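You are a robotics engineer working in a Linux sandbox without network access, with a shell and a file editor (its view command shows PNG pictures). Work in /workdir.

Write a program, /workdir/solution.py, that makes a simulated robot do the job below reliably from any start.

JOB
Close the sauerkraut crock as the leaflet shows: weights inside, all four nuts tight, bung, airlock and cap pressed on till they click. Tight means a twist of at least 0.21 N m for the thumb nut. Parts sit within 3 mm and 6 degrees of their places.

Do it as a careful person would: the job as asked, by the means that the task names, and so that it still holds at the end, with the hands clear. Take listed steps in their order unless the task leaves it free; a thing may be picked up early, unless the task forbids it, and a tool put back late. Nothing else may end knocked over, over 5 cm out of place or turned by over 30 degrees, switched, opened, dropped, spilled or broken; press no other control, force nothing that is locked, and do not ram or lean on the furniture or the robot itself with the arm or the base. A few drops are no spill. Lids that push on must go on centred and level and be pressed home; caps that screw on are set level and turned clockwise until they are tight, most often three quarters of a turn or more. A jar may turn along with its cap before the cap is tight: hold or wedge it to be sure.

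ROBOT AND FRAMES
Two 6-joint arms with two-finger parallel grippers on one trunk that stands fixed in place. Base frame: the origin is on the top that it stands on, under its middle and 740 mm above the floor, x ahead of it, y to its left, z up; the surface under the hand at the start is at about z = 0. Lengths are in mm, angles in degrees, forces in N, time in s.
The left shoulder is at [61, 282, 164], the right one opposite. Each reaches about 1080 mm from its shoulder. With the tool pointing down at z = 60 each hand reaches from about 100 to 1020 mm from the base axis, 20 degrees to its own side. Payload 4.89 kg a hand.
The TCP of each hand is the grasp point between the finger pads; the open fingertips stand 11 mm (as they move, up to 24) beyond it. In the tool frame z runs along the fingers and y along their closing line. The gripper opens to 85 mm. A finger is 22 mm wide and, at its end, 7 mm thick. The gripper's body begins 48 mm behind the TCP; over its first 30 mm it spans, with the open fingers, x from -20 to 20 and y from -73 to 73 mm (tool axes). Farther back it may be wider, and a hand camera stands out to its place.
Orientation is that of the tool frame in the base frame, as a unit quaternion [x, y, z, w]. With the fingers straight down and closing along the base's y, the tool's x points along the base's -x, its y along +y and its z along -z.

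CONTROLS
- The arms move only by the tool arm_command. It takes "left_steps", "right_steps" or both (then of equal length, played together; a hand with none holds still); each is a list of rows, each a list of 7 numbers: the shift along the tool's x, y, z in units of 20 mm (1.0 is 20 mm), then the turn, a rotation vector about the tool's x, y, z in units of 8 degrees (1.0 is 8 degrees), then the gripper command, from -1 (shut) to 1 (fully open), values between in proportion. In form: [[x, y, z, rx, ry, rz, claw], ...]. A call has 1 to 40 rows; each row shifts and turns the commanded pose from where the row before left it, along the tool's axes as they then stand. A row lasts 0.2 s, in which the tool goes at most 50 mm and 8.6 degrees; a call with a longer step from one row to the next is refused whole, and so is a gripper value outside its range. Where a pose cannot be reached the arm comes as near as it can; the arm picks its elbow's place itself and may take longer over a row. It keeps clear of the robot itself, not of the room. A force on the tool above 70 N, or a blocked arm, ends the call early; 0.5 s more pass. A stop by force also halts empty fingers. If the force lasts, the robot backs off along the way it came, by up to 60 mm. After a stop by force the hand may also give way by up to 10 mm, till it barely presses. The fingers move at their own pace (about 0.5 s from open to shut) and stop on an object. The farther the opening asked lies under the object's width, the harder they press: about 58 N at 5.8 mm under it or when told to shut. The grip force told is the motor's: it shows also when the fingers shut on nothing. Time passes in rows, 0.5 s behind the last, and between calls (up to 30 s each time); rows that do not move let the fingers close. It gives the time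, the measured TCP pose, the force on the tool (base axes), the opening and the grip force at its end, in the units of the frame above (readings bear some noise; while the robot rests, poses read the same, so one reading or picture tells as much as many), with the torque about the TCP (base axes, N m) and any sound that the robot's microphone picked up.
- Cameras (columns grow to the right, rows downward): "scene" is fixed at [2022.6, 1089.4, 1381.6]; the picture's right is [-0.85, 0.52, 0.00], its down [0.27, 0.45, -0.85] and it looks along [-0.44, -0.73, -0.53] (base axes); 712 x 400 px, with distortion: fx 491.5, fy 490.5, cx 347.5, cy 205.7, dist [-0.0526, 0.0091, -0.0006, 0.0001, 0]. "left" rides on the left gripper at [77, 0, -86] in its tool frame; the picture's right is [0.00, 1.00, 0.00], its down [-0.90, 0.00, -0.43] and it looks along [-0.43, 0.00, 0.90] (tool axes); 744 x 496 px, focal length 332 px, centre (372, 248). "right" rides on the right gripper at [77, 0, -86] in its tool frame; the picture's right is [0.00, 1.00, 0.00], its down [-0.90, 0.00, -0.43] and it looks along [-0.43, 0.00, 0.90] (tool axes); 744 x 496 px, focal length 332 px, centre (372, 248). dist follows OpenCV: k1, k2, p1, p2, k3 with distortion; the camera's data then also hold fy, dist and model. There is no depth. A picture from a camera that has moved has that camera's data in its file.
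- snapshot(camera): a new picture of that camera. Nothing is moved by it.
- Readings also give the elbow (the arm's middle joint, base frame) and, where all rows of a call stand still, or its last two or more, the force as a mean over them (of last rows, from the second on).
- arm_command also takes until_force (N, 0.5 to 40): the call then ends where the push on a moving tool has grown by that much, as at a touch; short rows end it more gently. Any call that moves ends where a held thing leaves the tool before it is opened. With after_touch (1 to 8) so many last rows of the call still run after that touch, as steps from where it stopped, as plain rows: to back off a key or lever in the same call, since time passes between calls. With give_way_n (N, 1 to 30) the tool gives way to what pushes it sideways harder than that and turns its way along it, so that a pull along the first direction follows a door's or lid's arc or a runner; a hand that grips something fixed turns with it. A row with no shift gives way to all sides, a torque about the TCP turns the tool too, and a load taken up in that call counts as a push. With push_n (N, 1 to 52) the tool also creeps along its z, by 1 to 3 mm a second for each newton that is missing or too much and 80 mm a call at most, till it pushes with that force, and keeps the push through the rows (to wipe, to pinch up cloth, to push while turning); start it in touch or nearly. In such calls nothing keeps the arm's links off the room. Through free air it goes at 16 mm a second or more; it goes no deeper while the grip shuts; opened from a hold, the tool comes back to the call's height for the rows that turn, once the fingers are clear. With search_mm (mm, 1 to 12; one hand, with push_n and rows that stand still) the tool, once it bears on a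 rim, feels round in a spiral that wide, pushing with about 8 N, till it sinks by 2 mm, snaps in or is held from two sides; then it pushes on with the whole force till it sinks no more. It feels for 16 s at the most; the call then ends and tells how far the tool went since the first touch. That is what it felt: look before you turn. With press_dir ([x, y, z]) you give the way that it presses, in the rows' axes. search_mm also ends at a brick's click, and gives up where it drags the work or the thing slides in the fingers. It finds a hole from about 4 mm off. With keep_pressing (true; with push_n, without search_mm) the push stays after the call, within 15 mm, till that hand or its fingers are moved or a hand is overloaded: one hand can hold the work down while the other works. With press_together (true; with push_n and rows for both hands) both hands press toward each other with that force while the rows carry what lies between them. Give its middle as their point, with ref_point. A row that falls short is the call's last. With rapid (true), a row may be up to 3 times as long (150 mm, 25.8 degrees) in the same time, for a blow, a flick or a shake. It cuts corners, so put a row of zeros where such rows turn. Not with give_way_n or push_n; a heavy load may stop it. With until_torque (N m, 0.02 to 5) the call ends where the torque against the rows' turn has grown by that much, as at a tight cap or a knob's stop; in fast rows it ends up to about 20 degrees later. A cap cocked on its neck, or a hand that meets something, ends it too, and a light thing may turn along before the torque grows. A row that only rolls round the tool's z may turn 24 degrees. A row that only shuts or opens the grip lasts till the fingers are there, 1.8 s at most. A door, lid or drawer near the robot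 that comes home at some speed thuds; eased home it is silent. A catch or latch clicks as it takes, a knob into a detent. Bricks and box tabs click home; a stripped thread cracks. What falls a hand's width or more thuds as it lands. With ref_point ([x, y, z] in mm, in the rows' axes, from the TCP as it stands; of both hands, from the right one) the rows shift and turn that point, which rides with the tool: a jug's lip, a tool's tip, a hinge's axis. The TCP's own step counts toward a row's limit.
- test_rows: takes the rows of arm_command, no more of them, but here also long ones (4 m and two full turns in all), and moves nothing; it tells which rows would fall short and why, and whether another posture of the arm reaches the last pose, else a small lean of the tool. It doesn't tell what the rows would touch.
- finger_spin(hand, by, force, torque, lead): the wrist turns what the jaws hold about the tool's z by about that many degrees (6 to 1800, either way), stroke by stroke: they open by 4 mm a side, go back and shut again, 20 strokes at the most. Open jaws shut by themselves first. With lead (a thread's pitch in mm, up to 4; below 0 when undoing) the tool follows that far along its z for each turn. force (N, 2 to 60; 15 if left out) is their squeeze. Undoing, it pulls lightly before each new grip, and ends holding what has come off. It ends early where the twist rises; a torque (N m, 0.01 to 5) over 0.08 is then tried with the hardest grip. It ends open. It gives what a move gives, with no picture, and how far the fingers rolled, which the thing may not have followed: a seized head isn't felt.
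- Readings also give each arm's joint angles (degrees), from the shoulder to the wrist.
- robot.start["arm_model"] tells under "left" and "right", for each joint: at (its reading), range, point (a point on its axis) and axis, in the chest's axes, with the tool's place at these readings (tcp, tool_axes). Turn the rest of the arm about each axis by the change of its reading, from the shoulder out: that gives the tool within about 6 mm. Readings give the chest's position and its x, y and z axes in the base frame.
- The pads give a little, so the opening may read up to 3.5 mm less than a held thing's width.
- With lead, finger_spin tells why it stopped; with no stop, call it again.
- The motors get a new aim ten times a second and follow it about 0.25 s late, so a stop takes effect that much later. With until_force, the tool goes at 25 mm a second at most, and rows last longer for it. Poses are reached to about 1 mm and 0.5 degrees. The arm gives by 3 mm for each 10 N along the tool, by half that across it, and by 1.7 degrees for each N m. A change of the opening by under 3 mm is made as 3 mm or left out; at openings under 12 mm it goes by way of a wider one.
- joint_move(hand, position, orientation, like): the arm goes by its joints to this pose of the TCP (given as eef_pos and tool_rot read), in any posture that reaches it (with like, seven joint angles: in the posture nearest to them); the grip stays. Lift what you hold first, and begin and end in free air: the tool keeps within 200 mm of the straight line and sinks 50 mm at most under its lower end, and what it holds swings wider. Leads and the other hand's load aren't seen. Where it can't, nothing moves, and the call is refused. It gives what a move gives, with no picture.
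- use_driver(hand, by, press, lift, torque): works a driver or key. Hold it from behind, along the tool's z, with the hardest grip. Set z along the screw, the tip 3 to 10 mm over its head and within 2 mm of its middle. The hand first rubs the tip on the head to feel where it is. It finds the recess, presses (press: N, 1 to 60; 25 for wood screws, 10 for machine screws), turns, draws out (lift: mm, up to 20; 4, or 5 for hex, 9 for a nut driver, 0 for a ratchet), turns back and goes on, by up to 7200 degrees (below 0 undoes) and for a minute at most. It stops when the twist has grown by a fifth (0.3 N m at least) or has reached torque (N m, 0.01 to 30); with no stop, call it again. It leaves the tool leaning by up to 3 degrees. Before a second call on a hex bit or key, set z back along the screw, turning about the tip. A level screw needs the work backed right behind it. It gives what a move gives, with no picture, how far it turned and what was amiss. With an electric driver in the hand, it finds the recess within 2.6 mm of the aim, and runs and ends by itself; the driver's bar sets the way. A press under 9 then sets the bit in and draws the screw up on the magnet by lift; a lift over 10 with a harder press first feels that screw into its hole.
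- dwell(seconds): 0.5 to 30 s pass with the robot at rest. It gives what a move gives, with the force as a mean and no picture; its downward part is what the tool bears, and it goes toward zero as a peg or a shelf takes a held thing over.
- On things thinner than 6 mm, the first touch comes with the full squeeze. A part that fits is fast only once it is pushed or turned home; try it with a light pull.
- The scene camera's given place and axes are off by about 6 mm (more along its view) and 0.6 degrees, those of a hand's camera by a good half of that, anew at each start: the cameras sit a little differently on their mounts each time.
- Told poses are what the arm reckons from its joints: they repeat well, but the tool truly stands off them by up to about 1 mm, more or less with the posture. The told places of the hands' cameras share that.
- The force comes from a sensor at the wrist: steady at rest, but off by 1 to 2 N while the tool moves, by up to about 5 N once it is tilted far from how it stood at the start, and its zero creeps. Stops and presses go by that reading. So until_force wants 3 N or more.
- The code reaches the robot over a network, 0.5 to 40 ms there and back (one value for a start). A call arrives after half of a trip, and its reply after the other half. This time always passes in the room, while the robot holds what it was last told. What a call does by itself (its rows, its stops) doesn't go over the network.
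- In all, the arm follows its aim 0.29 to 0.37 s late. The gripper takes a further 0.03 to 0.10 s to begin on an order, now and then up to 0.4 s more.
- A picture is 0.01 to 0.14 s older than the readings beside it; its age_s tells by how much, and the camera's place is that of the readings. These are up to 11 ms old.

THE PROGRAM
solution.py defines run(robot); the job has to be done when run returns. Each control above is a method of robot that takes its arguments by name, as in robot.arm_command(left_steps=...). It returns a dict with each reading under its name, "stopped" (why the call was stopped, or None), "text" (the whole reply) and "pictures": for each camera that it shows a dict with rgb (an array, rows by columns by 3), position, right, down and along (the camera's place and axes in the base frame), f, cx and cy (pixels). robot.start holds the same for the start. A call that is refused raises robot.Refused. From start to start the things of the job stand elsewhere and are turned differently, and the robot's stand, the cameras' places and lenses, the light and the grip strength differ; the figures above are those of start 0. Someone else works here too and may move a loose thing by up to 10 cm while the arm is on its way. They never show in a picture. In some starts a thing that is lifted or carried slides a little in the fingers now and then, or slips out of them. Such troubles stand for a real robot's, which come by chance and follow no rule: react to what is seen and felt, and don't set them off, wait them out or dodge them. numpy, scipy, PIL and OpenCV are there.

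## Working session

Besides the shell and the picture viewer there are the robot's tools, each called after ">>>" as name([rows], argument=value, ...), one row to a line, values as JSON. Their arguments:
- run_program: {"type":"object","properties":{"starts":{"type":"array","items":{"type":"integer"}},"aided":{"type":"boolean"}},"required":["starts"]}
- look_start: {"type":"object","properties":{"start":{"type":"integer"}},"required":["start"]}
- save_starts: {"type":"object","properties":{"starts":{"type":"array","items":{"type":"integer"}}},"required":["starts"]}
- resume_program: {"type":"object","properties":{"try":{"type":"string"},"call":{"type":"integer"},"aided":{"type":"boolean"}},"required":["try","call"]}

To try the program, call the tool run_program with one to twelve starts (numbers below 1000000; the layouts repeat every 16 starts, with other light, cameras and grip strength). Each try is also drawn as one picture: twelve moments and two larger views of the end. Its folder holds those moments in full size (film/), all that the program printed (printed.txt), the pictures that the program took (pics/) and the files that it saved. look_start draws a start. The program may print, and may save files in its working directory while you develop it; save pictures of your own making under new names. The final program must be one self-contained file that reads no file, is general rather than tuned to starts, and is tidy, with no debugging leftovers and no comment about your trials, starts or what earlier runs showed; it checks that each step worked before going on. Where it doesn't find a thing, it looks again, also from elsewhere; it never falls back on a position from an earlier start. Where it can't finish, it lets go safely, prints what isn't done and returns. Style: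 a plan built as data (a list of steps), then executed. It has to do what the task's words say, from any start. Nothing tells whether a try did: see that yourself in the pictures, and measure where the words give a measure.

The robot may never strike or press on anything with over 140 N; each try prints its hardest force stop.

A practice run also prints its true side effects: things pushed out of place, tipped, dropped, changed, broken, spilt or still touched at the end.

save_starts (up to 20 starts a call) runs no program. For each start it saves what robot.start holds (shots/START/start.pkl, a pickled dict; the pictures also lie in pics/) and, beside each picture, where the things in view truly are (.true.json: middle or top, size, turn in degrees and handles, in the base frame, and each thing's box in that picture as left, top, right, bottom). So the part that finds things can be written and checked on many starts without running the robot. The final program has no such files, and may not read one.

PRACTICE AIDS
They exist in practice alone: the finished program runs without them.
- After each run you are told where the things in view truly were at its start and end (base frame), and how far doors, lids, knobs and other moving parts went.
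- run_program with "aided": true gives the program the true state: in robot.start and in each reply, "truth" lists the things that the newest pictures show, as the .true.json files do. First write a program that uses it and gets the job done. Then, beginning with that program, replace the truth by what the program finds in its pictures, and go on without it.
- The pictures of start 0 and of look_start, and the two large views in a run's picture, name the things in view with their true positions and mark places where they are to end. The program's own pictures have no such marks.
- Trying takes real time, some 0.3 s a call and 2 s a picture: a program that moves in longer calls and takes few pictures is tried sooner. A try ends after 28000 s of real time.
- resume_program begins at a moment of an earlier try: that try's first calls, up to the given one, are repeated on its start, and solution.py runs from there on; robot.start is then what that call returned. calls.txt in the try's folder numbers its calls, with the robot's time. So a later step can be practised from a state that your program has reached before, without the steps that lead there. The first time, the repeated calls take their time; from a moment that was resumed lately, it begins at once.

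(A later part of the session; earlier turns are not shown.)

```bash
        return pose.shifted(max(0.0, self.ceiling + extra - (balls[:, 2] - balls[:, 3]).min()) * Z)

    def route(self, goal):
        """The poses of a free way to a goal above the ceiling."""
        arm = self.arm
        for lift, roll in itertools.product((0, 60, 140), (0, 360)):
            first, last = self.raised(arm.pose, lift), self.raised(goal, lift)
            rise, across = line(arm.pose, first, 25), sweep(first, last, roll) + line(last, goal)
            hand, q = arm.hand, arm.q
            for pose in rise + across:
                q = arm.chain.solve(pose, q)
                if not arm.chain.allows(q, -2 if pose in rise else 0):
                    break
                if pose in across and (self.gaps(placed(hand, pose)).min() < 5 or self.posture_cost(q) == np.inf):
                    break
            else:
                return rise + across
        raise Setback(f"the {arm.side} arm has no free way")


@functools.cache
def holds(name):
    """The poses of the tool, in a part's frame, at which the pads take it well."""
    grip, found = KINDS[name].grip, []
    for lean in {sign * lean for lean in grip.leans for sign in (1, -1)}:
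        R = pointing(Z, 0, lean).R
        downhill = -np.sign(R[2, 0]) * R[:, 0]
        aside = min(abs(lean), 45) / 7.5
        tip = (grip.low + (PAD_HALF - aside) * abs(R[2, 0])) * Z - aside * downhill
        pose = Pose(tip - finger_reach(grip.width) * R[:, 2], R)
        found += [upright(0, 0, 0, 15 * spin) @ upright(0, grip.offset, 0, flip) @ pose
                  for spin in range(grip.spins) for flip in (0, 180)]
    return found


@dataclass(frozen=True)
class Grasp:
    """A way to take a part: the tool's pose on it, and the direction in which it comes and goes."""
    arm: Arm
    part: Thing
    pose: Pose
    way: np.ndarray

    @property
    def hover(self):
        return self.pose.shifted(HOVER * self.way)


def best_seat(room, name, hold, seats):
    """The cost and the tool's pose of the handiest way to set a held part on one of the seats."""
    return min(((room.cost(seat @ hold, KINDS[name].grip.opening), seat @ hold) for seat in seats), key=first_of)


def best_grasp(room, part, seats, near=None):
    """The cost and the handiest grasp from which the part can go on to a seat; with near, one close to that grasp."""
    picks = []
    for hold in holds(part.kind):
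        pose = part.pose @ hold
        if near is None or np.abs(near.pose.twist_to(pose)).max() < 12:
            for way in (-pose.axis, Z):
                cost = room.cost(pose, KINDS[part.kind].grip.opening, way, load_balls(part, hold))
                if cost < np.inf:
                    picks.append((cost + angle(way, -pose.axis) / 30, hold, Grasp(room.arm, part, pose, way)))
                    break
    best = np.inf, None
    for cost, hold, grasp in sorted(picks, key=first_of):
        if cost + (angle(hold.axis, -Z) / 30) ** 2 < best[0]:
            best = min(best, (cost + best_seat(room, part.kind, hold, seats)[0], grasp), key=first_of)
    return best


E
python3 - <<'E'
s=open('src/10_geometry.py').read()
s=s.replace("from scipy.spatial import cKDTree\n","from scipy.spatial import cKDTree, distance\n")
s=s.replace('''def heading(degrees):''','''def wrap(degrees, period=360.0):
    return (degrees + period / 2) % period - period / 2


def heading(degrees):''')
s=s.replace('''X, Y, Z = np.eye(3)
''','''X, Y, Z = np.eye(3)
first_of, score_of = operator.itemgetter(0), operator.attrgetter("score")
''')
open('src/10_geometry.py','w').write(s)
s=open('src/45_find.py').read().replace('score_of = operator.attrgetter("score")\n','')
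open('src/45_find.py','w').write(s)
s=open('src/30_parts.py').read()
s=s.replace('''    spins: int = 24
    squeeze: float = 0.0
''','''    spins: int = 12
    squeeze: float = 0.0

    @property
    def opening(self):
        return self.width + 10
''')
s=s.replace("offset=23, spins=2","offset=23, spins=1").replace("Grip(11, 1.5, (0, 15), offset=66)","Grip(11, 1.5, (0, 15), offset=66, spins=24)")
s=s.replace("(circle(17), 24.5, 74.5)]),","(circle(17), 24.5, 74.5)], [(circle(15.2), 26, 74.5)]),").replace("Grip(34, 38, (0, 15, 30, 45, 60))","Grip(34, 42)").replace("squeeze=29","squeeze=28")
s=s.replace("    fitted: bool = False\n","")
s=s.replace("FULL_OPENING = 85.0\n","FULL_OPENING, PAD_HALF = 85.0, 11.0\n")
s=s.replace('''that cover the gripper; the first twelve are the fingertips."""''','''that cover the gripper, from its fingertips back."""''')
s=s.replace('''    balls += [(0, 0, -68, 22), (0, 0, -118, 42), (0, 0, -140, 41), (0, 0, -165, 41), (0, 0, -190, 41)]
    balls += [(-43, 0, -93, 20), (-43, 0, -112, 20), (81, 0, -99, 24), (55, 0, -113, 12)]
    return np.array(balls, float)
''','''    balls += [(0, 0, -68, 25), (0, 0, -118, 47), (0, 0, -140, 46), (0, 0, -165, 46), (0, 0, -190, 46)]
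    balls += [(-43, 0, -93, 24), (-43, 0, -112, 24), (81, 0, -99, 29), (55, 0, -113, 17)]
    return np.array(balls, float)


def load_balls(part, hold):
    """Points of a held part in the tool's frame, as balls without a radius."""
    points = hold.inv()(part.shape.skin[::len(part.shape.skin) // 90])
    return np.c_[points, np.zeros(len(points))]


def placed(balls, pose):
    return np.c_[pose(balls[:, :3]), balls[:, 3]]
''')
open('src/30_parts.py','w').write(s)
s=open('src/40_fit.py').read()
s=s.replace("        self.mount, self.tool, self.width = mount, tool, width\n","        self.mount, self.tool, self.width, self.load = mount, tool, width, []\n")
s=s.replace('''    def gripper(self):
        return gripper_shape(round(self.width)), self.tool @ SIDEWAYS
''','''    def hand(self):
        """The bodies of the gripper and of its load."""
        return [(gripper_shape(round(self.width)), self.tool @ SIDEWAYS), *self.load]
''')
s=s.replace("[view.gripper, *blockers]","[*view.hand, *blockers]").replace("[view.gripper])","view.hand)")
open('src/40_fit.py','w').write(s)
s=open('src/45_find.py').read().replace("[view.gripper, *blockers]","[*view.hand, *blockers]")
s=s.replace('''def choose(''','''def label_side(crock, views):
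    """The crock's pose, turned so that its label is on its -y side; the letters show as upright edges."""
    def lettering(pose):
        wall = pose([[66 * heading(yaw) + z * Z for yaw in range(-115, -64)] for z in range(*LABEL_HEIGHTS, 2)])
        view = max(views, key=lambda view: unit(view.camera.p - pose.p) @ pose.R @ -Y)
        return np.median(np.abs(np.diff(view.sample(view.tone, view.project(wall)).mean(2), axis=1)).mean(1))
    return max((crock @ upright(0, 0, 0, yaw) for yaw in range(0, 360, 90)), key=lettering)


def choose(''')
open('src/45_find.py','w').write(s)
s=open('src/30_parts.py').read().replace("STUD_YAWS = (","LABEL_HEIGHTS = (48, 66)\nSTUD_YAWS = (")
open('src/30_parts.py','w').write(s)
E
cat > src/70_job.py <<'E'
# ---------------------------------------------------------------- the work

IN_HAND = np.array([5, 1, 5, 2, 8, 3.0])
SEATED = np.array([6, 6, 6, 8, 8, 10.0])
STOCK = (["tray"], ["stand", "weight", "gasket", "lid"], ["cap", "float", "nut", "cup", "bung"])
TIGHT, SNUG = 0.3, 0.08


@dataclass(frozen=True, eq=False)
class Place:
    """Where a part belongs in the crock's frame. It is aimed by its base, and is let go rest mm above its seat."""
    kind: str
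    seat: Pose
    base: str
    rest: float = 0.0
    pad: float = 0.0


class Job:
    """The two arms, what they know of the table, and what they can do."""

    def __init__(self, robot):
        self.arms = [Arm(robot, side) for side in ("left", "right")]
        self.active, self.grasp, self.surveys, self.calibrated = None, None, 0, False
        self.crock, self.others, self.fitted, self.clicked, self.turned = None, [], {}, set(), {}

    # ------------------------------------------------------------ knowing

    @property
    def stack(self):
        """The crock and all that is fitted to it."""
        return [self.crock, *self.fitted.values()] if self.crock else []

    @property
    def top(self):
        return max((thing.pose(thing.shape.bounds)[1, 2] for thing in self.stack), default=300.0)

    def bodies(self, without):
        return [thing.body for thing in self.stack if thing is not without]

    def room(self, arm, without=None):
        other = self.arms[arm is self.arms[0]]
        return Room(arm, other, [thing for thing in self.stack + self.others if thing is not without], self.top + 25)

    def seats(self, place):
        """The poses at which a part is let go, one for each turn at which it fits."""
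        seat = (self.crock.pose @ place.seat).shifted(place.rest * Z)
        return [seat @ upright(0, 0, 0, yaw) for yaw in np.arange(0, 360, KINDS[place.kind].period or 15)]

    def shift_stack(self, base, seen):
        """Moves the crock and all on it to where one of them was seen."""
        period = KINDS[base.kind].period
        yaw = wrap(seen.pose.yaw - base.pose.yaw, period) if period else 0.0
        change = upright(*seen.pose.p[:2], 0, yaw) @ upright(*-base.pose.p[:2], 0)
        for thing in self.stack:
            thing.pose = change @ thing.pose

    def track(self, name, views):
        """Corrects the crock's place by how the views show that part of it."""
        base = next(thing for thing in self.stack if thing.kind == name)
        pose, score = fit(base.shape, base.pose, views, FLAT, REACHES, self.bodies(base))
        if score < 0.3:
            raise Setback(f"the {name} is not where it was")
        self.shift_stack(base, Thing(name, pose, score))

    # ------------------------------------------------------------ moving

    def travel(self, arm, goal):
        """Takes a hand over a pose, at a height that clears the crock, with the other hand out of the way."""
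        if self.active not in (None, arm):
            self.park(self.active)
        self.active, room = arm, self.room(arm)
        arm.follow(room.route(room.raised(goal)))

    def park(self, arm):
        arm.follow(self.room(arm).route(pointing((360, 290 * arm.sign, 450))))
        self.active = None

    def approach(self, arm, pose):
        """Looks from above a pose, feels its way down to it and looks again."""
        self.travel(arm, pose)
        if arm.opening < FULL_OPENING:
            arm.grip(FULL_OPENING)
        views = [arm.look()]
        if arm.feel(pose, 8):
            raise Setback("something is in the way")
        return views + [arm.look()]

    def gaze(self, arm, point, azimuth, slant, distance):
        """A view of a point from about that side."""
        room = self.room(arm)
        poses = [room.raised(arm.gazing(point, azimuth + off, slant, distance)) for off in (0, 15, -15, 30, -30, 60, -60)]
        self.travel(arm, min(poses, key=lambda pose: room.cost(pose, FULL_OPENING) + poses.index(pose)))
        return arm.look()

    # ------------------------------------------------------------ looking

    def survey(self):
        """Looks over the table and round the crock, each time from other places, and finds everything anew."""
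        aside = (0, 1, -1)[self.surveys % 3]
        self.surveys += 1
        back, wide = [], []
        for arm in self.arms:
            arm.grip(FULL_OPENING)
            for views, pose in ((back, pointing((420, 220 * arm.sign, 400), 0, 45)),
                                (wide, pointing((500 + 50 * aside, (290 + 90 * aside) * arm.sign, 410), 0, 12))):
                self.travel(arm, pose)
                views.append(arm.look())
            if not self.calibrated:
                arm.mount = back[-1].mount = mount_from_fingers(wide[-1])
        self.others = choose(find("leaflet", back, []), [])
        self.find_crock(wide)
        views = wide + self.walk_round(20 * aside)
        if not self.fitted:
            self.crock.pose = label_side(self.crock.pose, views)
        for names in STOCK:
            known = self.stack + self.others
            wanted = [name for name in names if sum(thing.kind == name for thing in known) < KINDS[name].count]
            self.others += choose([thing for name in wanted for thing in find(name, views, known)], known)

    def find_crock(self, views):
        base = next((thing for thing in self.stack if thing.kind == "lid"), self.crock)
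        name, floor = (base.kind, base.pose.p[2]) if base else ("crock", 0.0)
        seen = choose(find(name, views, self.others, floor=floor), [])
        if not seen:
            raise Setback("the crock is not to be seen")
        if base:
            self.shift_stack(base, seen[0])
        else:
            self.crock = seen[0]

    def walk_round(self, aside):
        """Views of the crock from its four sides; the first time, they show how the cameras truly sit."""
        views = []
        for arm in self.arms:
            sides = sorted((self.crock.pose.yaw + 90 * k for k in range(4)), key=lambda yaw: wrap(yaw - 90 * arm.sign) ** 2)
            own = [self.gaze(arm, self.crock.pose(90 * Z), side + aside, slant, distance)
                   for side, slant, distance in zip(sides, (25, 42, 42), (260, 320, 320))]
            self.find_crock(own)
            if not self.calibrated:
                arm.mount, self.crock.pose = calibrate(own, self.crock.pose)
            for view in own:
                view.mount = arm.mount
                self.track("lid" if any(place.kind == "lid" for place in self.fitted) else "crock", [view])
            views += own
        self.calibrated = True
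        return views

    def recognise(self, part, views):
        """Finds a loose part again in close views, also if it has been moved."""
        known = [thing for thing in self.stack + self.others if thing is not part]
        blockers = [thing.body for thing in known if thing.kind not in ("tray", "gasket")]
        found = find(part.kind, views, known, part.middle[:2] + [[-140], [140]])
        if part.pose.p[2] > 40:
            found.append(refit(part.kind, part.pose, views, LOOSE, blockers))
        seen = max(found, key=score_of, default=None)
        if seen is None or seen.score < 0.35:
            self.others.remove(part)
            raise Setback(f"the {part.kind} is not where it was")
        part.pose, part.score = seen.pose, seen.score

    def inspect(self, arm, place, highest):
        """Checks from two sides that a part sits at its place, at most so many mm above its seat."""
        part = self.fitted[place]
        arm.grip(FULL_OPENING)
        views = [arm.look()]
        side = np.degrees(np.arctan2(*(views[0].camera.p - part.middle)[1::-1]))
        views.append(self.gaze(arm, part.middle, side + np.copysign(100, -wrap(side - 180)), 30, 190))
        self.track(place.base, views)
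        guesses = [part.pose @ upright(0, 0, 0, yaw) for yaw in ((0, 20, 40) if place.kind == "nut" else (0,))]
        pose, score = max((fit(part.shape, guess, views, SEATED, REACHES, self.bodies(part)) for guess in guesses),
                          key=lambda found: found[1])
        off, period = (self.crock.pose @ place.seat).inv() @ pose, KINDS[place.kind].period
        twist = abs(wrap(off.yaw, period)) if period > 60 else 0.0
        print(f"  {place.kind}: off by {np.round(off.p, 1)} mm, tilted {off.tilt:.1f}, turned {twist:.1f} degrees ({score:.2f})")
        if score < 0.3 or np.linalg.norm(off.p[:2]) > 2.8 or not -4 < off.p[2] < highest + 3 or max(off.tilt, twist) > 6:
            self.others.append(Thing(place.kind, pose, score))
            del self.fitted[place]
            raise Setback(f"the {place.kind} does not sit at its place")

    # ------------------------------------------------------------ handling

    def fetch(self, place):
        """Takes a loose part for this place, after a close look at it."""
        for _ in range(4):
            parts = [thing for thing in self.others if thing.kind == place.kind]
            if not parts:
                raise Setback(f"no {place.kind} is to be seen")
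            part = max(parts, key=lambda thing: thing.score + thing.pose.p[2] / 100)
            _, grasp = min((best_grasp(self.room(arm, part), part, self.seats(place)) for arm in self.arms), key=first_of)
            if grasp is None:
                raise Setback(f"the {place.kind} cannot be taken as it lies")
            self.recognise(part, self.approach(grasp.arm, grasp.hover))
            _, grasp = best_grasp(self.room(grasp.arm, part), part, self.seats(place), near=grasp)
            if grasp:
                return self.take(grasp)
        raise Setback(f"the {place.kind} keeps looking different")

    def take(self, grasp):
        arm, part, grip = grasp.arm, grasp.part, KINDS[grasp.part.kind].grip
        self.grasp = grasp
        arm.glide(grasp.hover)
        arm.grip(grip.opening)
        if arm.feel(grasp.pose, 5, shift=4) and np.linalg.norm(arm.pose.p - grasp.pose.p) > 2:
            raise Setback(f"the fingers met something on their way to the {part.kind}")
        arm.grip(grip.squeeze)
        if not -4 < arm.width - grip.width < 3:
            arm.grip(grip.opening)
            raise Setback(f"the fingers missed the {part.kind}")
        self.others.remove(part)
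        arm.held, arm.hold = part, part.pose.inv() @ arm.measured
        arm.glide(grasp.hover, 10)
        return arm

    def let_go(self, arm, way=Z):
        """Opens the fingers a little and draws back; gives the part, with the pose at which it was left."""
        part, arm.held = arm.held, None
        part.pose = arm.measured @ arm.hold.inv()
        arm.grip(KINDS[part.kind].grip.opening)
        arm.glide(arm.pose.shifted(HOVER * way), 12)
        return part

    def aim(self, arm, place):
        """Brings a held part over its place, sees how both stand, and gives the tool's pose for letting go."""
        part = arm.held
        cost, pose = best_seat(self.room(arm), part.kind, arm.hold, self.seats(place))
        if cost == np.inf:
            raise Setback(f"the {part.kind} cannot reach its place as it is held")
        hover = pose.shifted((self.top + 14 - (pose @ arm.hold.inv()).p[2]) * Z)
        self.travel(arm, hover.shifted(40 * Z - 35 * hover.R[:, 0]))
        views = [arm.look()]
        arm.glide(hover)
        views.append(arm.look())
        tool = views[-1].tool
        held, score = fit(part.shape, tool @ arm.hold.inv(), views[-1:], IN_HAND, REACHES, frame=tool)
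        print(f"  in hand {np.round(arm.hold.inv().twist_to(tool.inv() @ held), 1)} ({score:.2f})")
        if score < 0.3:
            raise Setback(f"the {part.kind} has shifted in the fingers")
        arm.hold = held.inv() @ tool
        for view in views:
            view.load = [(part.shape, view.tool @ arm.hold.inv())]
        self.track(place.base, views)
        goal = min(self.seats(place), key=lambda seat: np.linalg.norm(seat.twist_to(held)[3:]))
        arm.glide(goal.shifted((held.p[2] - goal.p[2]) * Z) @ arm.hold, 10)
        return goal @ arm.hold

    def lower(self, arm, goal):
        """Feels its way down with a held part, feeling round if it catches; tells how high above the goal it stays."""
        touched = arm.feel(goal.shifted(8 * Z), 4, shift=3) or arm.feel(goal.shifted(-5 * Z), 4, shift=2)
        if touched and arm.measured.p[2] > goal.p[2] + 4:
            arm.push(8, search_mm=3)
        return arm.measured.p[2] - goal.p[2]

    def reach_down(self, place, low, opening):
        """Brings an empty, upright hand over a fitted part; gives its pose with the fingertips low mm up the part."""
        part = self.fitted[place]
        def poses():
            return [pointing(part.pose.p + (low + finger_reach(opening)) * Z, yaw) for yaw in range(0, 360, 30)]
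        options = [(room.cost(pose, opening) + (room.arm is not self.active), room.arm, index)
                   for room in (self.room(arm, part) for arm in self.arms) for index, pose in enumerate(poses())]
        cost, arm, index = min(options, key=first_of)
        if cost == np.inf:
            raise Setback(f"the {place.kind} is out of reach")
        self.track(place.base, self.approach(arm, poses()[index].shifted(45 * Z)))
        arm.glide(poses()[index].shifted(45 * Z))
        arm.grip(opening)
        return arm, poses()[index]

    def turn_nut(self, place, by, torque):
        """Screws a nut down by so many degrees at most; tells how far it went and whether it met the torque."""
        nut, grip = self.fitted[place], KINDS["nut"].grip
        arm, pose = self.reach_down(place, grip.low, grip.opening)
        if arm.feel(pose, 5, shift=4) and arm.measured.p[2] > pose.p[2] + 3:
            raise Setback("the fingers met something on their way to the nut")
        rolled, met = arm.spin(by, torque)
        self.turned[place] += rolled
        nut.pose.p[2] = max(place.seat.p[2], nut.pose.p[2] - rolled / 360)
        print(f"  nut turned by {rolled:.0f} degrees, {self.turned[place]:.0f} in all" + f", to {torque} N m" * met)
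        arm.grip(grip.opening + 4)
        arm.glide(arm.pose.shifted(HOVER * Z))
        return rolled, met

    def recover(self):
        """Lets go safely, and takes both hands out of the way."""
        arm = self.active
        if arm and arm.held:
            self.travel(arm, self.grasp.hover)
            arm.feel(self.grasp.hover, 5) or arm.feel(self.grasp.pose.shifted(-4 * Z), 4, shift=3)
            self.others.append(self.let_go(arm, self.grasp.way))
        if arm:
            self.park(arm)

    # ------------------------------------------------------------ the steps

    def put(self, place):
        """Sets a part at its place, unless it is there."""
        if place in self.fitted:
            return
        arm = self.fetch(place)
        arm.snaps = 0
        height = self.lower(arm, self.aim(arm, place))
        print(f"  touch at {height:.1f}")
        if abs(height) > 4.2:
            raise Setback(f"the {place.kind} does not go to its place")
        part = self.fitted[place] = self.let_go(arm)
        part.pose = self.crock.pose @ place.seat.shifted(place.rest * Z * (place.kind in ("nut", "bung"))) @ upright(0, 0, 0, wrap(part.pose.yaw - self.crock.pose.yaw) * (place.kind == "nut"))
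        self.turned[place] = 0.0
        if arm.snaps:
            self.clicked.add(place)
        self.inspect(arm, place, place.rest * 1.5 if place.kind != "float" else 0)

    def start_nut(self, place):
        """Sets a nut on its stud and runs it most of the way down."""
        self.put(place)
        _, met = self.turn_nut(place, 1620 - self.turned[place], SNUG)
        self.inspect(self.active, place, 2)

    def tighten(self, places):
        """Tightens the nuts crosswise, round after round, until none of them gives any more."""
        for _ in range(4):
            results = [self.turn_nut(place, 1400, TIGHT) for place in places]
            if all(met and rolled < 30 for rolled, met in results):
                return
        raise Setback("the nuts do not stay tight")

    def press_on(self, place):
        """Sets a part at its place and presses it home with the fingertips till it clicks."""
        self.put(place)
        if place not in self.clicked:
            part = self.fitted[place]
            arm, pose = self.reach_down(place, part.shape.bounds[1, 2], place.pad)
            arm.snaps = 0
            arm.feel(pose.shifted(-8 * Z), 4, shift=3)
            for force in (25, 38, 52):
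                if not arm.snaps:
                    arm.push(force)
                    print(f"  pushed {force}: {arm.measured.p[2] - pose.p[2]:.1f} snaps {arm.snaps}")
            arm.glide(pose.shifted(HOVER * Z))
            if not arm.snaps:
                raise Setback(f"the {place.kind} did not click")
            self.clicked.add(place)
            part.pose.p[2] = place.seat.p[2]
            self.inspect(arm, place, 0)


E
cat > src/80_plan.py <<'E'
# ---------------------------------------------------------------- the plan

WEIGHTS = [Place("weight", upright(0, 0, 88, yaw), "crock") for yaw in (0, 180)]
GASKET = Place("gasket", upright(0, 0, 130), "crock", rest=2.5)
LID = Place("lid", upright(0, 0, 137), "crock")
NUTS = [Place("nut", Pose(stud + 149 * Z), "lid", rest=6) for stud in STUDS]
BUNG = Place("bung", upright(0, 0, 154), "lid", rest=4.5, pad=12)
CUP = Place("cup", upright(0, 0, 157), "lid", rest=2, pad=23)
FLOAT = Place("float", upright(0, 0, 195), "cup", rest=14)
CAP = Place("cap", upright(0, 0, 223), "cup", rest=1.5, pad=16)

PLAN = [
    ("find the crock and its parts", Job.survey),
    *[(f"put weight {n} in the crock", Job.put, place) for n, place in enumerate(WEIGHTS, 1)],
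    ("lay the gasket on the rim", Job.put, GASKET),
    ("set the lid over the studs", Job.put, LID),
    *[(f"start nut {n} on its stud", Job.start_nut, place) for n, place in enumerate(NUTS, 1)],
    ("tighten the four nuts", Job.tighten, NUTS),
    ("press the bung into the lid", Job.press_on, BUNG),
    ("press the airlock cup into the bung", Job.press_on, CUP),
    ("put the float in the cup", Job.put, FLOAT),
    ("press the cap onto the cup", Job.press_on, CAP),
]
ATTEMPTS = 5


def carry_out(job, name, action, *arguments):
    """Does one step, looking again after each setback; tells whether it got done."""
    print(name)
    for attempt in range(ATTEMPTS):
        try:
            if attempt:
                job.recover()
                if action is not Job.survey:
                    job.survey()
            action(job, *arguments)
            return True
        except Setback as setback:
            print(f"  setback: {setback}")
    return False


def run(robot):
    job = Job(robot)
    undone = list(itertools.dropwhile(lambda step: carry_out(job, *step), PLAN))
    job.recover()
    print("NOT DONE: " + "; ".join(name for name, *_ in undone) if undone else "The crock is closed.")
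E
cat > dev/t_plan.py <<'E'
import os
exec(open('/workdir/dev/data.py').read())
import time
class Fake:
    """kinematic stand-in for the robot"""
    def __init__(s,n): s.start=pickle.load(open(f'/workdir/shots/{n}/start.pkl','rb'))
def things_of(s):
    f=f'/tmp/cache/things{s}.pkl'
    if not os.path.exists(f):
        V,T=calibrated(s); known=[]
        for names in (['leaflet'],['crock'],*STOCK):
            W=[v for v in V if (v.tag=='leaflet')==(names==['leaflet']) and (v.tag!='near' or 'cup' in names)]
            known+=choose([c for name in names for c in find(name,W,known)],known)
        pickle.dump([(t.kind,t.pose.p,t.pose.R,t.score) for t in known],open(f,'wb'))
    return [Thing(k,Pose(p,R),sc) for k,p,R,sc in pickle.load(open(f,'rb'))]
WORST=[0]
def follow(arm,poses):
    for p in poses:
        q=arm.chain.solve(p,arm.q)
        assert arm.chain.allows(q,-2),(q,p.p)
        arm.q=q
        WORST[0]=min(WORST[0],LEAF.gaps(arm.chain.balls(q))[:11].min())
    arm.pose=arm.measured=poses[-1]
Arm.follow=follow
Arm.look=lambda arm:None
for s in map(int,sys.argv[1:]):
    job=Job(Fake(s)); TH=things_of(s); t0=time.time()
    LEAF=Room(job.arms[0],job.arms[1],[t for t in TH if t.kind=='leaflet'],0); LEAF.other=np.array([[0,0,1e4,1.]])
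    for a in job.arms:
        for p in (pointing((420,220*a.sign,400),0,45),pointing((500,290*a.sign,410),0,12)): job.travel(a,p)
    job.crock=[t for t in TH if t.kind=='crock'][0]; job.others=[t for t in TH if t.kind!='crock']
    out=[]
    for arm in job.arms:
        sides=sorted((job.crock.pose.yaw+90*k for k in range(4)),key=lambda yaw:wrap(yaw-90*arm.sign)**2)
        for side,slant,dist in zip(sides,(25,42,42),(260,320,320)): job.gaze(arm,job.crock.pose(90*Z),side,slant,dist)
    out.append(f'walk L{WORST[0]:.0f}'); 
    for place in [*WEIGHTS,GASKET,LID,*NUTS,BUNG,CUP,FLOAT,CAP]:
        WORST[0]=0
        parts=[t for t in job.others if t.kind==place.kind]; part=max(parts,key=score_of)
        c,g=min((best_grasp(job.room(a,part),part,job.seats(place)) for a in job.arms),key=first_of)
        if g is None: out.append(f'{place.kind} NONE'); job.others.remove(part); job.fitted[place]=Thing(place.kind,job.crock.pose@place.seat); continue
        a=g.arm
        try:
            a.width=85; job.travel(a,g.hover); a.glide(g.hover); a.glide(g.pose); a.held,a.hold=part,part.pose.inv()@g.pose; a.width=KINDS[part.kind].grip.width; job.others.remove(part); a.glide(g.hover)
            c2,pose=best_seat(job.room(a),part.kind,a.hold,job.seats(place))
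            hover=pose.shifted((job.top+14-(pose@a.hold.inv()).p[2])*Z)
            job.travel(a,hover.shifted(40*Z-35*hover.R[:,0])); a.glide(hover); a.glide(pose); a.held=None; a.glide(pose.shifted(70*Z))
        except Setback as e: out.append(f'!!{e}'); a.held=None
        job.fitted[place]=Thing(place.kind,job.crock.pose@place.seat)
        out.append(f'{place.kind[:3]} {a.side[0]}{c:.0f}'+(f' t{angle(g.pose.axis,-Z):.0f}/{angle(pose.axis,-Z):.0f}' if angle(g.pose.axis,-Z)>7 else '')+(f' L{WORST[0]:.0f}' if WORST[0]<0 else ''))
    print(s,'|'.join(out),f'{time.time()-t0:.0f}s',flush=True)
E
export OMP_NUM_THREADS=1; timeout 500 python3 dev/t_plan.py 0
```

```text
0 walk L-12|wei r1|wei r1|gas r1 t15/15|lid r0|nut r1|nut r5 t15/15 L-21|nut r1 t15/15|nut r1 t15/15|bun r1|cup NONE|!!the right arm has no free way|flo r2 t15/0|cap NONE 89s
```

```bash
cd /workdir; ls; wc -l src/*.py dev/*.py; cat src/10_geometry.py src/30_parts.py
```

```text
dev
pics
runs
shots
solution.py
src
src_v0
start0
    93 src/10_geometry.py
   137 src/20_shapes.py
   148 src/30_parts.py
   167 src/40_fit.py
   151 src/45_find.py
   186 src/50_arm.py
   121 src/60_room.py
   345 src/70_job.py
    47 src/80_plan.py
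    52 dev/ba0.py
    60 dev/ba1.py
    43 dev/data.py
   111 dev/dims.py
    35 dev/exp2.py
    46 dev/exp3.py
    43 dev/exp4.py
    57 dev/exp5.py
    25 dev/exp6.py
    37 dev/exp_head.py
    11 dev/exp_res.py
    29 dev/lib0.py
    16 dev/mont.py
    21 dev/t1.py
    16 dev/t2.py
    14 dev/t3.py
    27 dev/t_find.py
    51 dev/t_plan.py
     5 dev/viz.py
  2094 total
import functools
import itertools
import operator
import re
from dataclasses import dataclass

import cv2
import numpy as np
from scipy import fft, ndimage
from scipy.spatial import cKDTree, distance
from scipy.spatial.transform import Rotation

# ---------------------------------------------------------------- geometry

X, Y, Z = np.eye(3)
first_of, score_of = operator.itemgetter(0), operator.attrgetter("score")


def unit(v):
    return v / np.maximum(np.linalg.norm(v, axis=-1, keepdims=True), 1e-12)


def turn(axis, degrees=1.0):
    """Rotation matrix of the rotation vector axis * degrees."""
    return Rotation.from_rotvec(np.radians(degrees) * np.asarray(axis, float)).as_matrix()


def rotvec(matrix):
    return np.degrees(Rotation.from_matrix(matrix).as_rotvec())


def angle(a, b):
    return float(np.degrees(np.arctan2(np.linalg.norm(np.cross(a, b)), np.dot(a, b))))


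def swing(a, b):
    """The smallest rotation that takes direction a to direction b."""
    axis = np.cross(a, b)
    if np.linalg.norm(axis) < 1e-9:
        axis = np.cross(a, X if abs(a[0]) < 0.9 else Y)
    return turn(unit(axis), angle(a, b))


def wrap(degrees, period=360.0):
    return (degrees + period / 2) % period - period / 2


def heading(degrees):
    return turn(Z, degrees)[:, 0]


class Pose:
    """A rigid frame: position p in mm and axes R (as columns)."""

    def __init__(self, p=(0, 0, 0), R=np.eye(3)):
        self.p, self.R = np.array(p, float), np.array(R, float)

    def __matmul__(self, other):
        return Pose(self.p + self.R @ other.p, self.R @ other.R)

    def __call__(self, points):
        return np.asarray(points, float) @ self.R.T + self.p

    def inv(self):
        return Pose(-self.R.T @ self.p, self.R.T)

    def shifted(self, by):
        return Pose(self.p + by, self.R)

    def nudged(self, twist):
        """Shifted by twist[:3] (mm) and turned about its own origin by twist[3:] (degrees)."""
        return Pose(self.p + twist[:3], turn(twist[3:]) @ self.R)

    def twist_to(self, other):
        return np.r_[other.p - self.p, rotvec(other.R @ self.R.T)]

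    @property
    def axis(self):
        return self.R[:, 2]

    @property
    def yaw(self):
        return float(np.degrees(np.arctan2(self.R[1, 0], self.R[0, 0])))

    @property
    def tilt(self):
        return angle(self.axis, Z)


def upright(x, y, z, yaw=0.0):
    return Pose((x, y, z), turn(Z, yaw))


# ---------------------------------------------------------------- the things on the table

TABLE = np.array([(90.0, -640.0), (760.0, 680.0)])
TRAY_FLOOR, SLATS = 4.0, 8.0
LABEL_HEIGHTS = (48, 66)
STUD_YAWS = (45, 225, 135, 315)
STUDS = [84.0 * heading(yaw) for yaw in STUD_YAWS]


@dataclass(frozen=True)
class Grip:
    """Where the pads take a part: they close across width, and reach down to the height low on it."""
    width: float
    low: float
    leans: tuple = (0, 15, 30, 45, 60)
    offset: float = 0.0
    spins: int = 12
    squeeze: float = 0.0

    @property
    def opening(self):
        return self.width + 10


@dataclass(frozen=True)
class Kind:
    """A kind of thing. It looks the same after a turn by period; rests are the tilts at which it can lie."""
    shape: object
    count: int = 1
    period: float = 0.0
    colour: str = ""
    rests: tuple = (0,)
    grip: Grip = None


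KINDS = {
    "crock": Kind(Shape([(circle(65.5), 0, 120.5), (circle(72), 120.5, 130.3), (circle(58), 130.3, 134.3)]
                        + [(box(60, 91.3, -7.7, 7.7, yaw), 101, 111.5) for yaw in STUD_YAWS]
                        + [(circle(3, at), 111.5, 160) for at in STUDS], [(circle(56), 88, 134.3)]), period=90),
    "leaflet": Kind(Easel([(96, 5), (-56, 266), (-96, 0)], 210), period=360),
    "tray": Kind(Shape([(box(-164.5, 164.5, -159.5, 159.5, step=4), 0, 12)],
                       [(box(-160, 160, -155, 155, step=4), TRAY_FLOOR, 12)]), count=2, period=180),
    "stand": Kind(Shape([(circle(11), 0, 22)], [(circle(6), 0, 22)])),
    "weight": Kind(Shape([(half_disc(52.8, 2.2), 0, 17), (box(-19.7, 19.7, 16.3, 29.7), 17, 35)]),
                   count=2, period=360, grip=Grip(14, 21, (0, 15), offset=23, spins=1)),
    "gasket": Kind(Shape([(circle(71), 0, 7)], [(circle(60.7), 0, 7)]), grip=Grip(11, 1.5, (0, 15), offset=66, spins=24)),
    "lid": Kind(Shape([(circle(73.2), 0, 12), (circle(20.8), 12, 30)] + [(circle(12, at), 0, 12) for at in STUDS]
                      + [(box(70, 80, -10.5, 10.5, yaw), 0, 12) for yaw in STUD_YAWS],
                      [(circle(12.1), 0, 30)] + [(circle(4, at), 0, 12) for at in STUDS]),
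                period=90, grip=Grip(42, 15, (0, 15, 30))),
    "cap": Kind(Shape([(circle(20.4), 0, 11.5)]), colour="red", rests=(0, 90), grip=Grip(41, 2.5, (0, 15, 30, 45))),
    "float": Kind(Shape([(circle(11), 0, 31)]), colour="blue", rests=(0, 90), grip=Grip(22, 23)),
    "nut": Kind(Shape([(circle(7.5), 0, 7), (circle(14.8, lobes=6, depth=2.6), 7, 19.5)]), count=4, period=60,
                colour="dark", rests=(0, 43, 90, 180), grip=Grip(30, 8)),
    "cup": Kind(Shape([(circle(4.5), 0, 21), (circle(13), 21, 24.5), (circle(17), 24.5, 74.5)], [(circle(15.2), 26, 74.5)]),
                colour="pale", rests=(90, 0), grip=Grip(34, 42)),
    "bung": Kind(Shape([(circle(11), 0, 13), (circle(16), 13, 23)], [(circle(5.2), 0, 23)]),
                 colour="pale", rests=(0, 68, 180), grip=Grip(32, 14, squeeze=28)),
}


@dataclass(eq=False)
class Thing:
    """A thing where it was last seen, with how well the pictures bore that out."""
    kind: str
    pose: Pose
    score: float = 1.0

    @property
    def shape(self):
        return KINDS[self.kind].shape

    @property
    def body(self):
        return self.shape, self.pose

    @property
    def middle(self):
        return self.pose(self.shape.middle)


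def floor_under(point, things):
    """The height of the table or tray under a point."""
    trays = [thing for thing in things if thing.kind == "tray"]
    return TRAY_FLOOR * any(tray.shape.inside(tray.pose.inv()(np.r_[point[:2], 1.0])) for tray in trays)


def lying(shape, tilt, azimuth, at, floor):
    """The pose of a shape that rests on the floor with its middle over a point."""
    R = turn(Z, azimuth) @ turn(Y, tilt)
    lowest = (np.vstack(shape.pieces) @ R[2]).min()
    return Pose(np.r_[at[:2] - (R @ shape.middle)[:2], floor - lowest], R)


# ---------------------------------------------------------------- the gripper

FULL_OPENING, PAD_HALF = 85.0, 11.0
PAD_EDGES = Lines([[(x0, side * y0, z0), (x1, side * y1, z1)] for side in (1, -1) for x0, y0, z0, x1, y1, z1 in (
    (11, 43.74, -24, 11, 43.74, 4), (11, 48.94, -24, 11, 48.94, 4), (11, 44.5, 6.8, 11, 48, 6.8),
    (11, 44.5, -27, 11, 48, -27), (-10.4, 42.2, -24, -10.4, 42.2, 4), (-5, 42.2, 9.7, 5, 42.2, 9.7))], 0.6)
SIDEWAYS = Pose(R=np.array([Y, Z, X]).T)


def finger_reach(width):
    """How far the fingertips stand beyond the TCP at this opening."""
    return np.sqrt(57.0 ** 2 - (width / 2 - 5.5) ** 2) - 32.6


@functools.cache
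def gripper_shape(width):
    """What of the gripper can hide things from its camera; its frame in the tool's is SIDEWAYS."""
    half, tip = width / 2, finger_reach(width)
    prisms = [(polygon([(-42, -110), (42, -110), (42, -80), (20, -46), (-20, -46), (-42, -80)]), -21, 21)]
    link = [(half - 2, tip - 36), (half + 28, tip - 36), (76, -76), (4, -76)]
    for side in (1, -1):
        prisms += [(box(half - 0.5, half + 8.5, tip - 38, tip + 1) * [side, 1], -12, 12),
                   (box(half + 7, half + 16, tip - 40, tip - 6) * [side, 1], -8, 8),
                   (polygon(link) * [side, 1], -20, 20)]
    return Shape(prisms)


@functools.cache
def gripper_balls(width):
    """Balls (x, y, z, radius) in the tool frame that cover the gripper, from its fingertips back."""
    half, tip = width / 2, finger_reach(width)
    balls = [(x, side * (half + y), tip - 2, 2) for x in (-9, 0, 9) for y in (2, 5.5) for side in (1, -1)]
    for side in (1, -1):
        balls += [(x, side * (half + 4), tip - z, 4.5) for x in (-7, 0, 7) for z in (8, 15, 22, 30)]
        balls += [(0, side * (half + 9), tip - z, 8) for z in (14, 22, 30)]
        for x in (-7, 7):
            balls += list(np.linspace((x, side * (half + 10), tip - 43, 13), (x, side * 12, -78, 13), 4))
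            balls += list(np.linspace((x, side * (half + 22), tip - 49, 11), (x, side * 62, -74, 11), 5))
        balls += [(0, side * 22, -86, 23)]
    balls += [(0, 0, -68, 25), (0, 0, -118, 47), (0, 0, -140, 46), (0, 0, -165, 46), (0, 0, -190, 46)]
    balls += [(-43, 0, -93, 24), (-43, 0, -112, 24), (81, 0, -99, 29), (55, 0, -113, 17)]
    return np.array(balls, float)


def load_balls(part, hold):
    """Points of a held part in the tool's frame, as balls without a radius."""
    points = hold.inv()(part.shape.skin[::len(part.shape.skin) // 90])
    return np.c_[points, np.zeros(len(points))]


def placed(balls, pose):
    return np.c_[pose(balls[:, :3]), balls[:, 3]]
```

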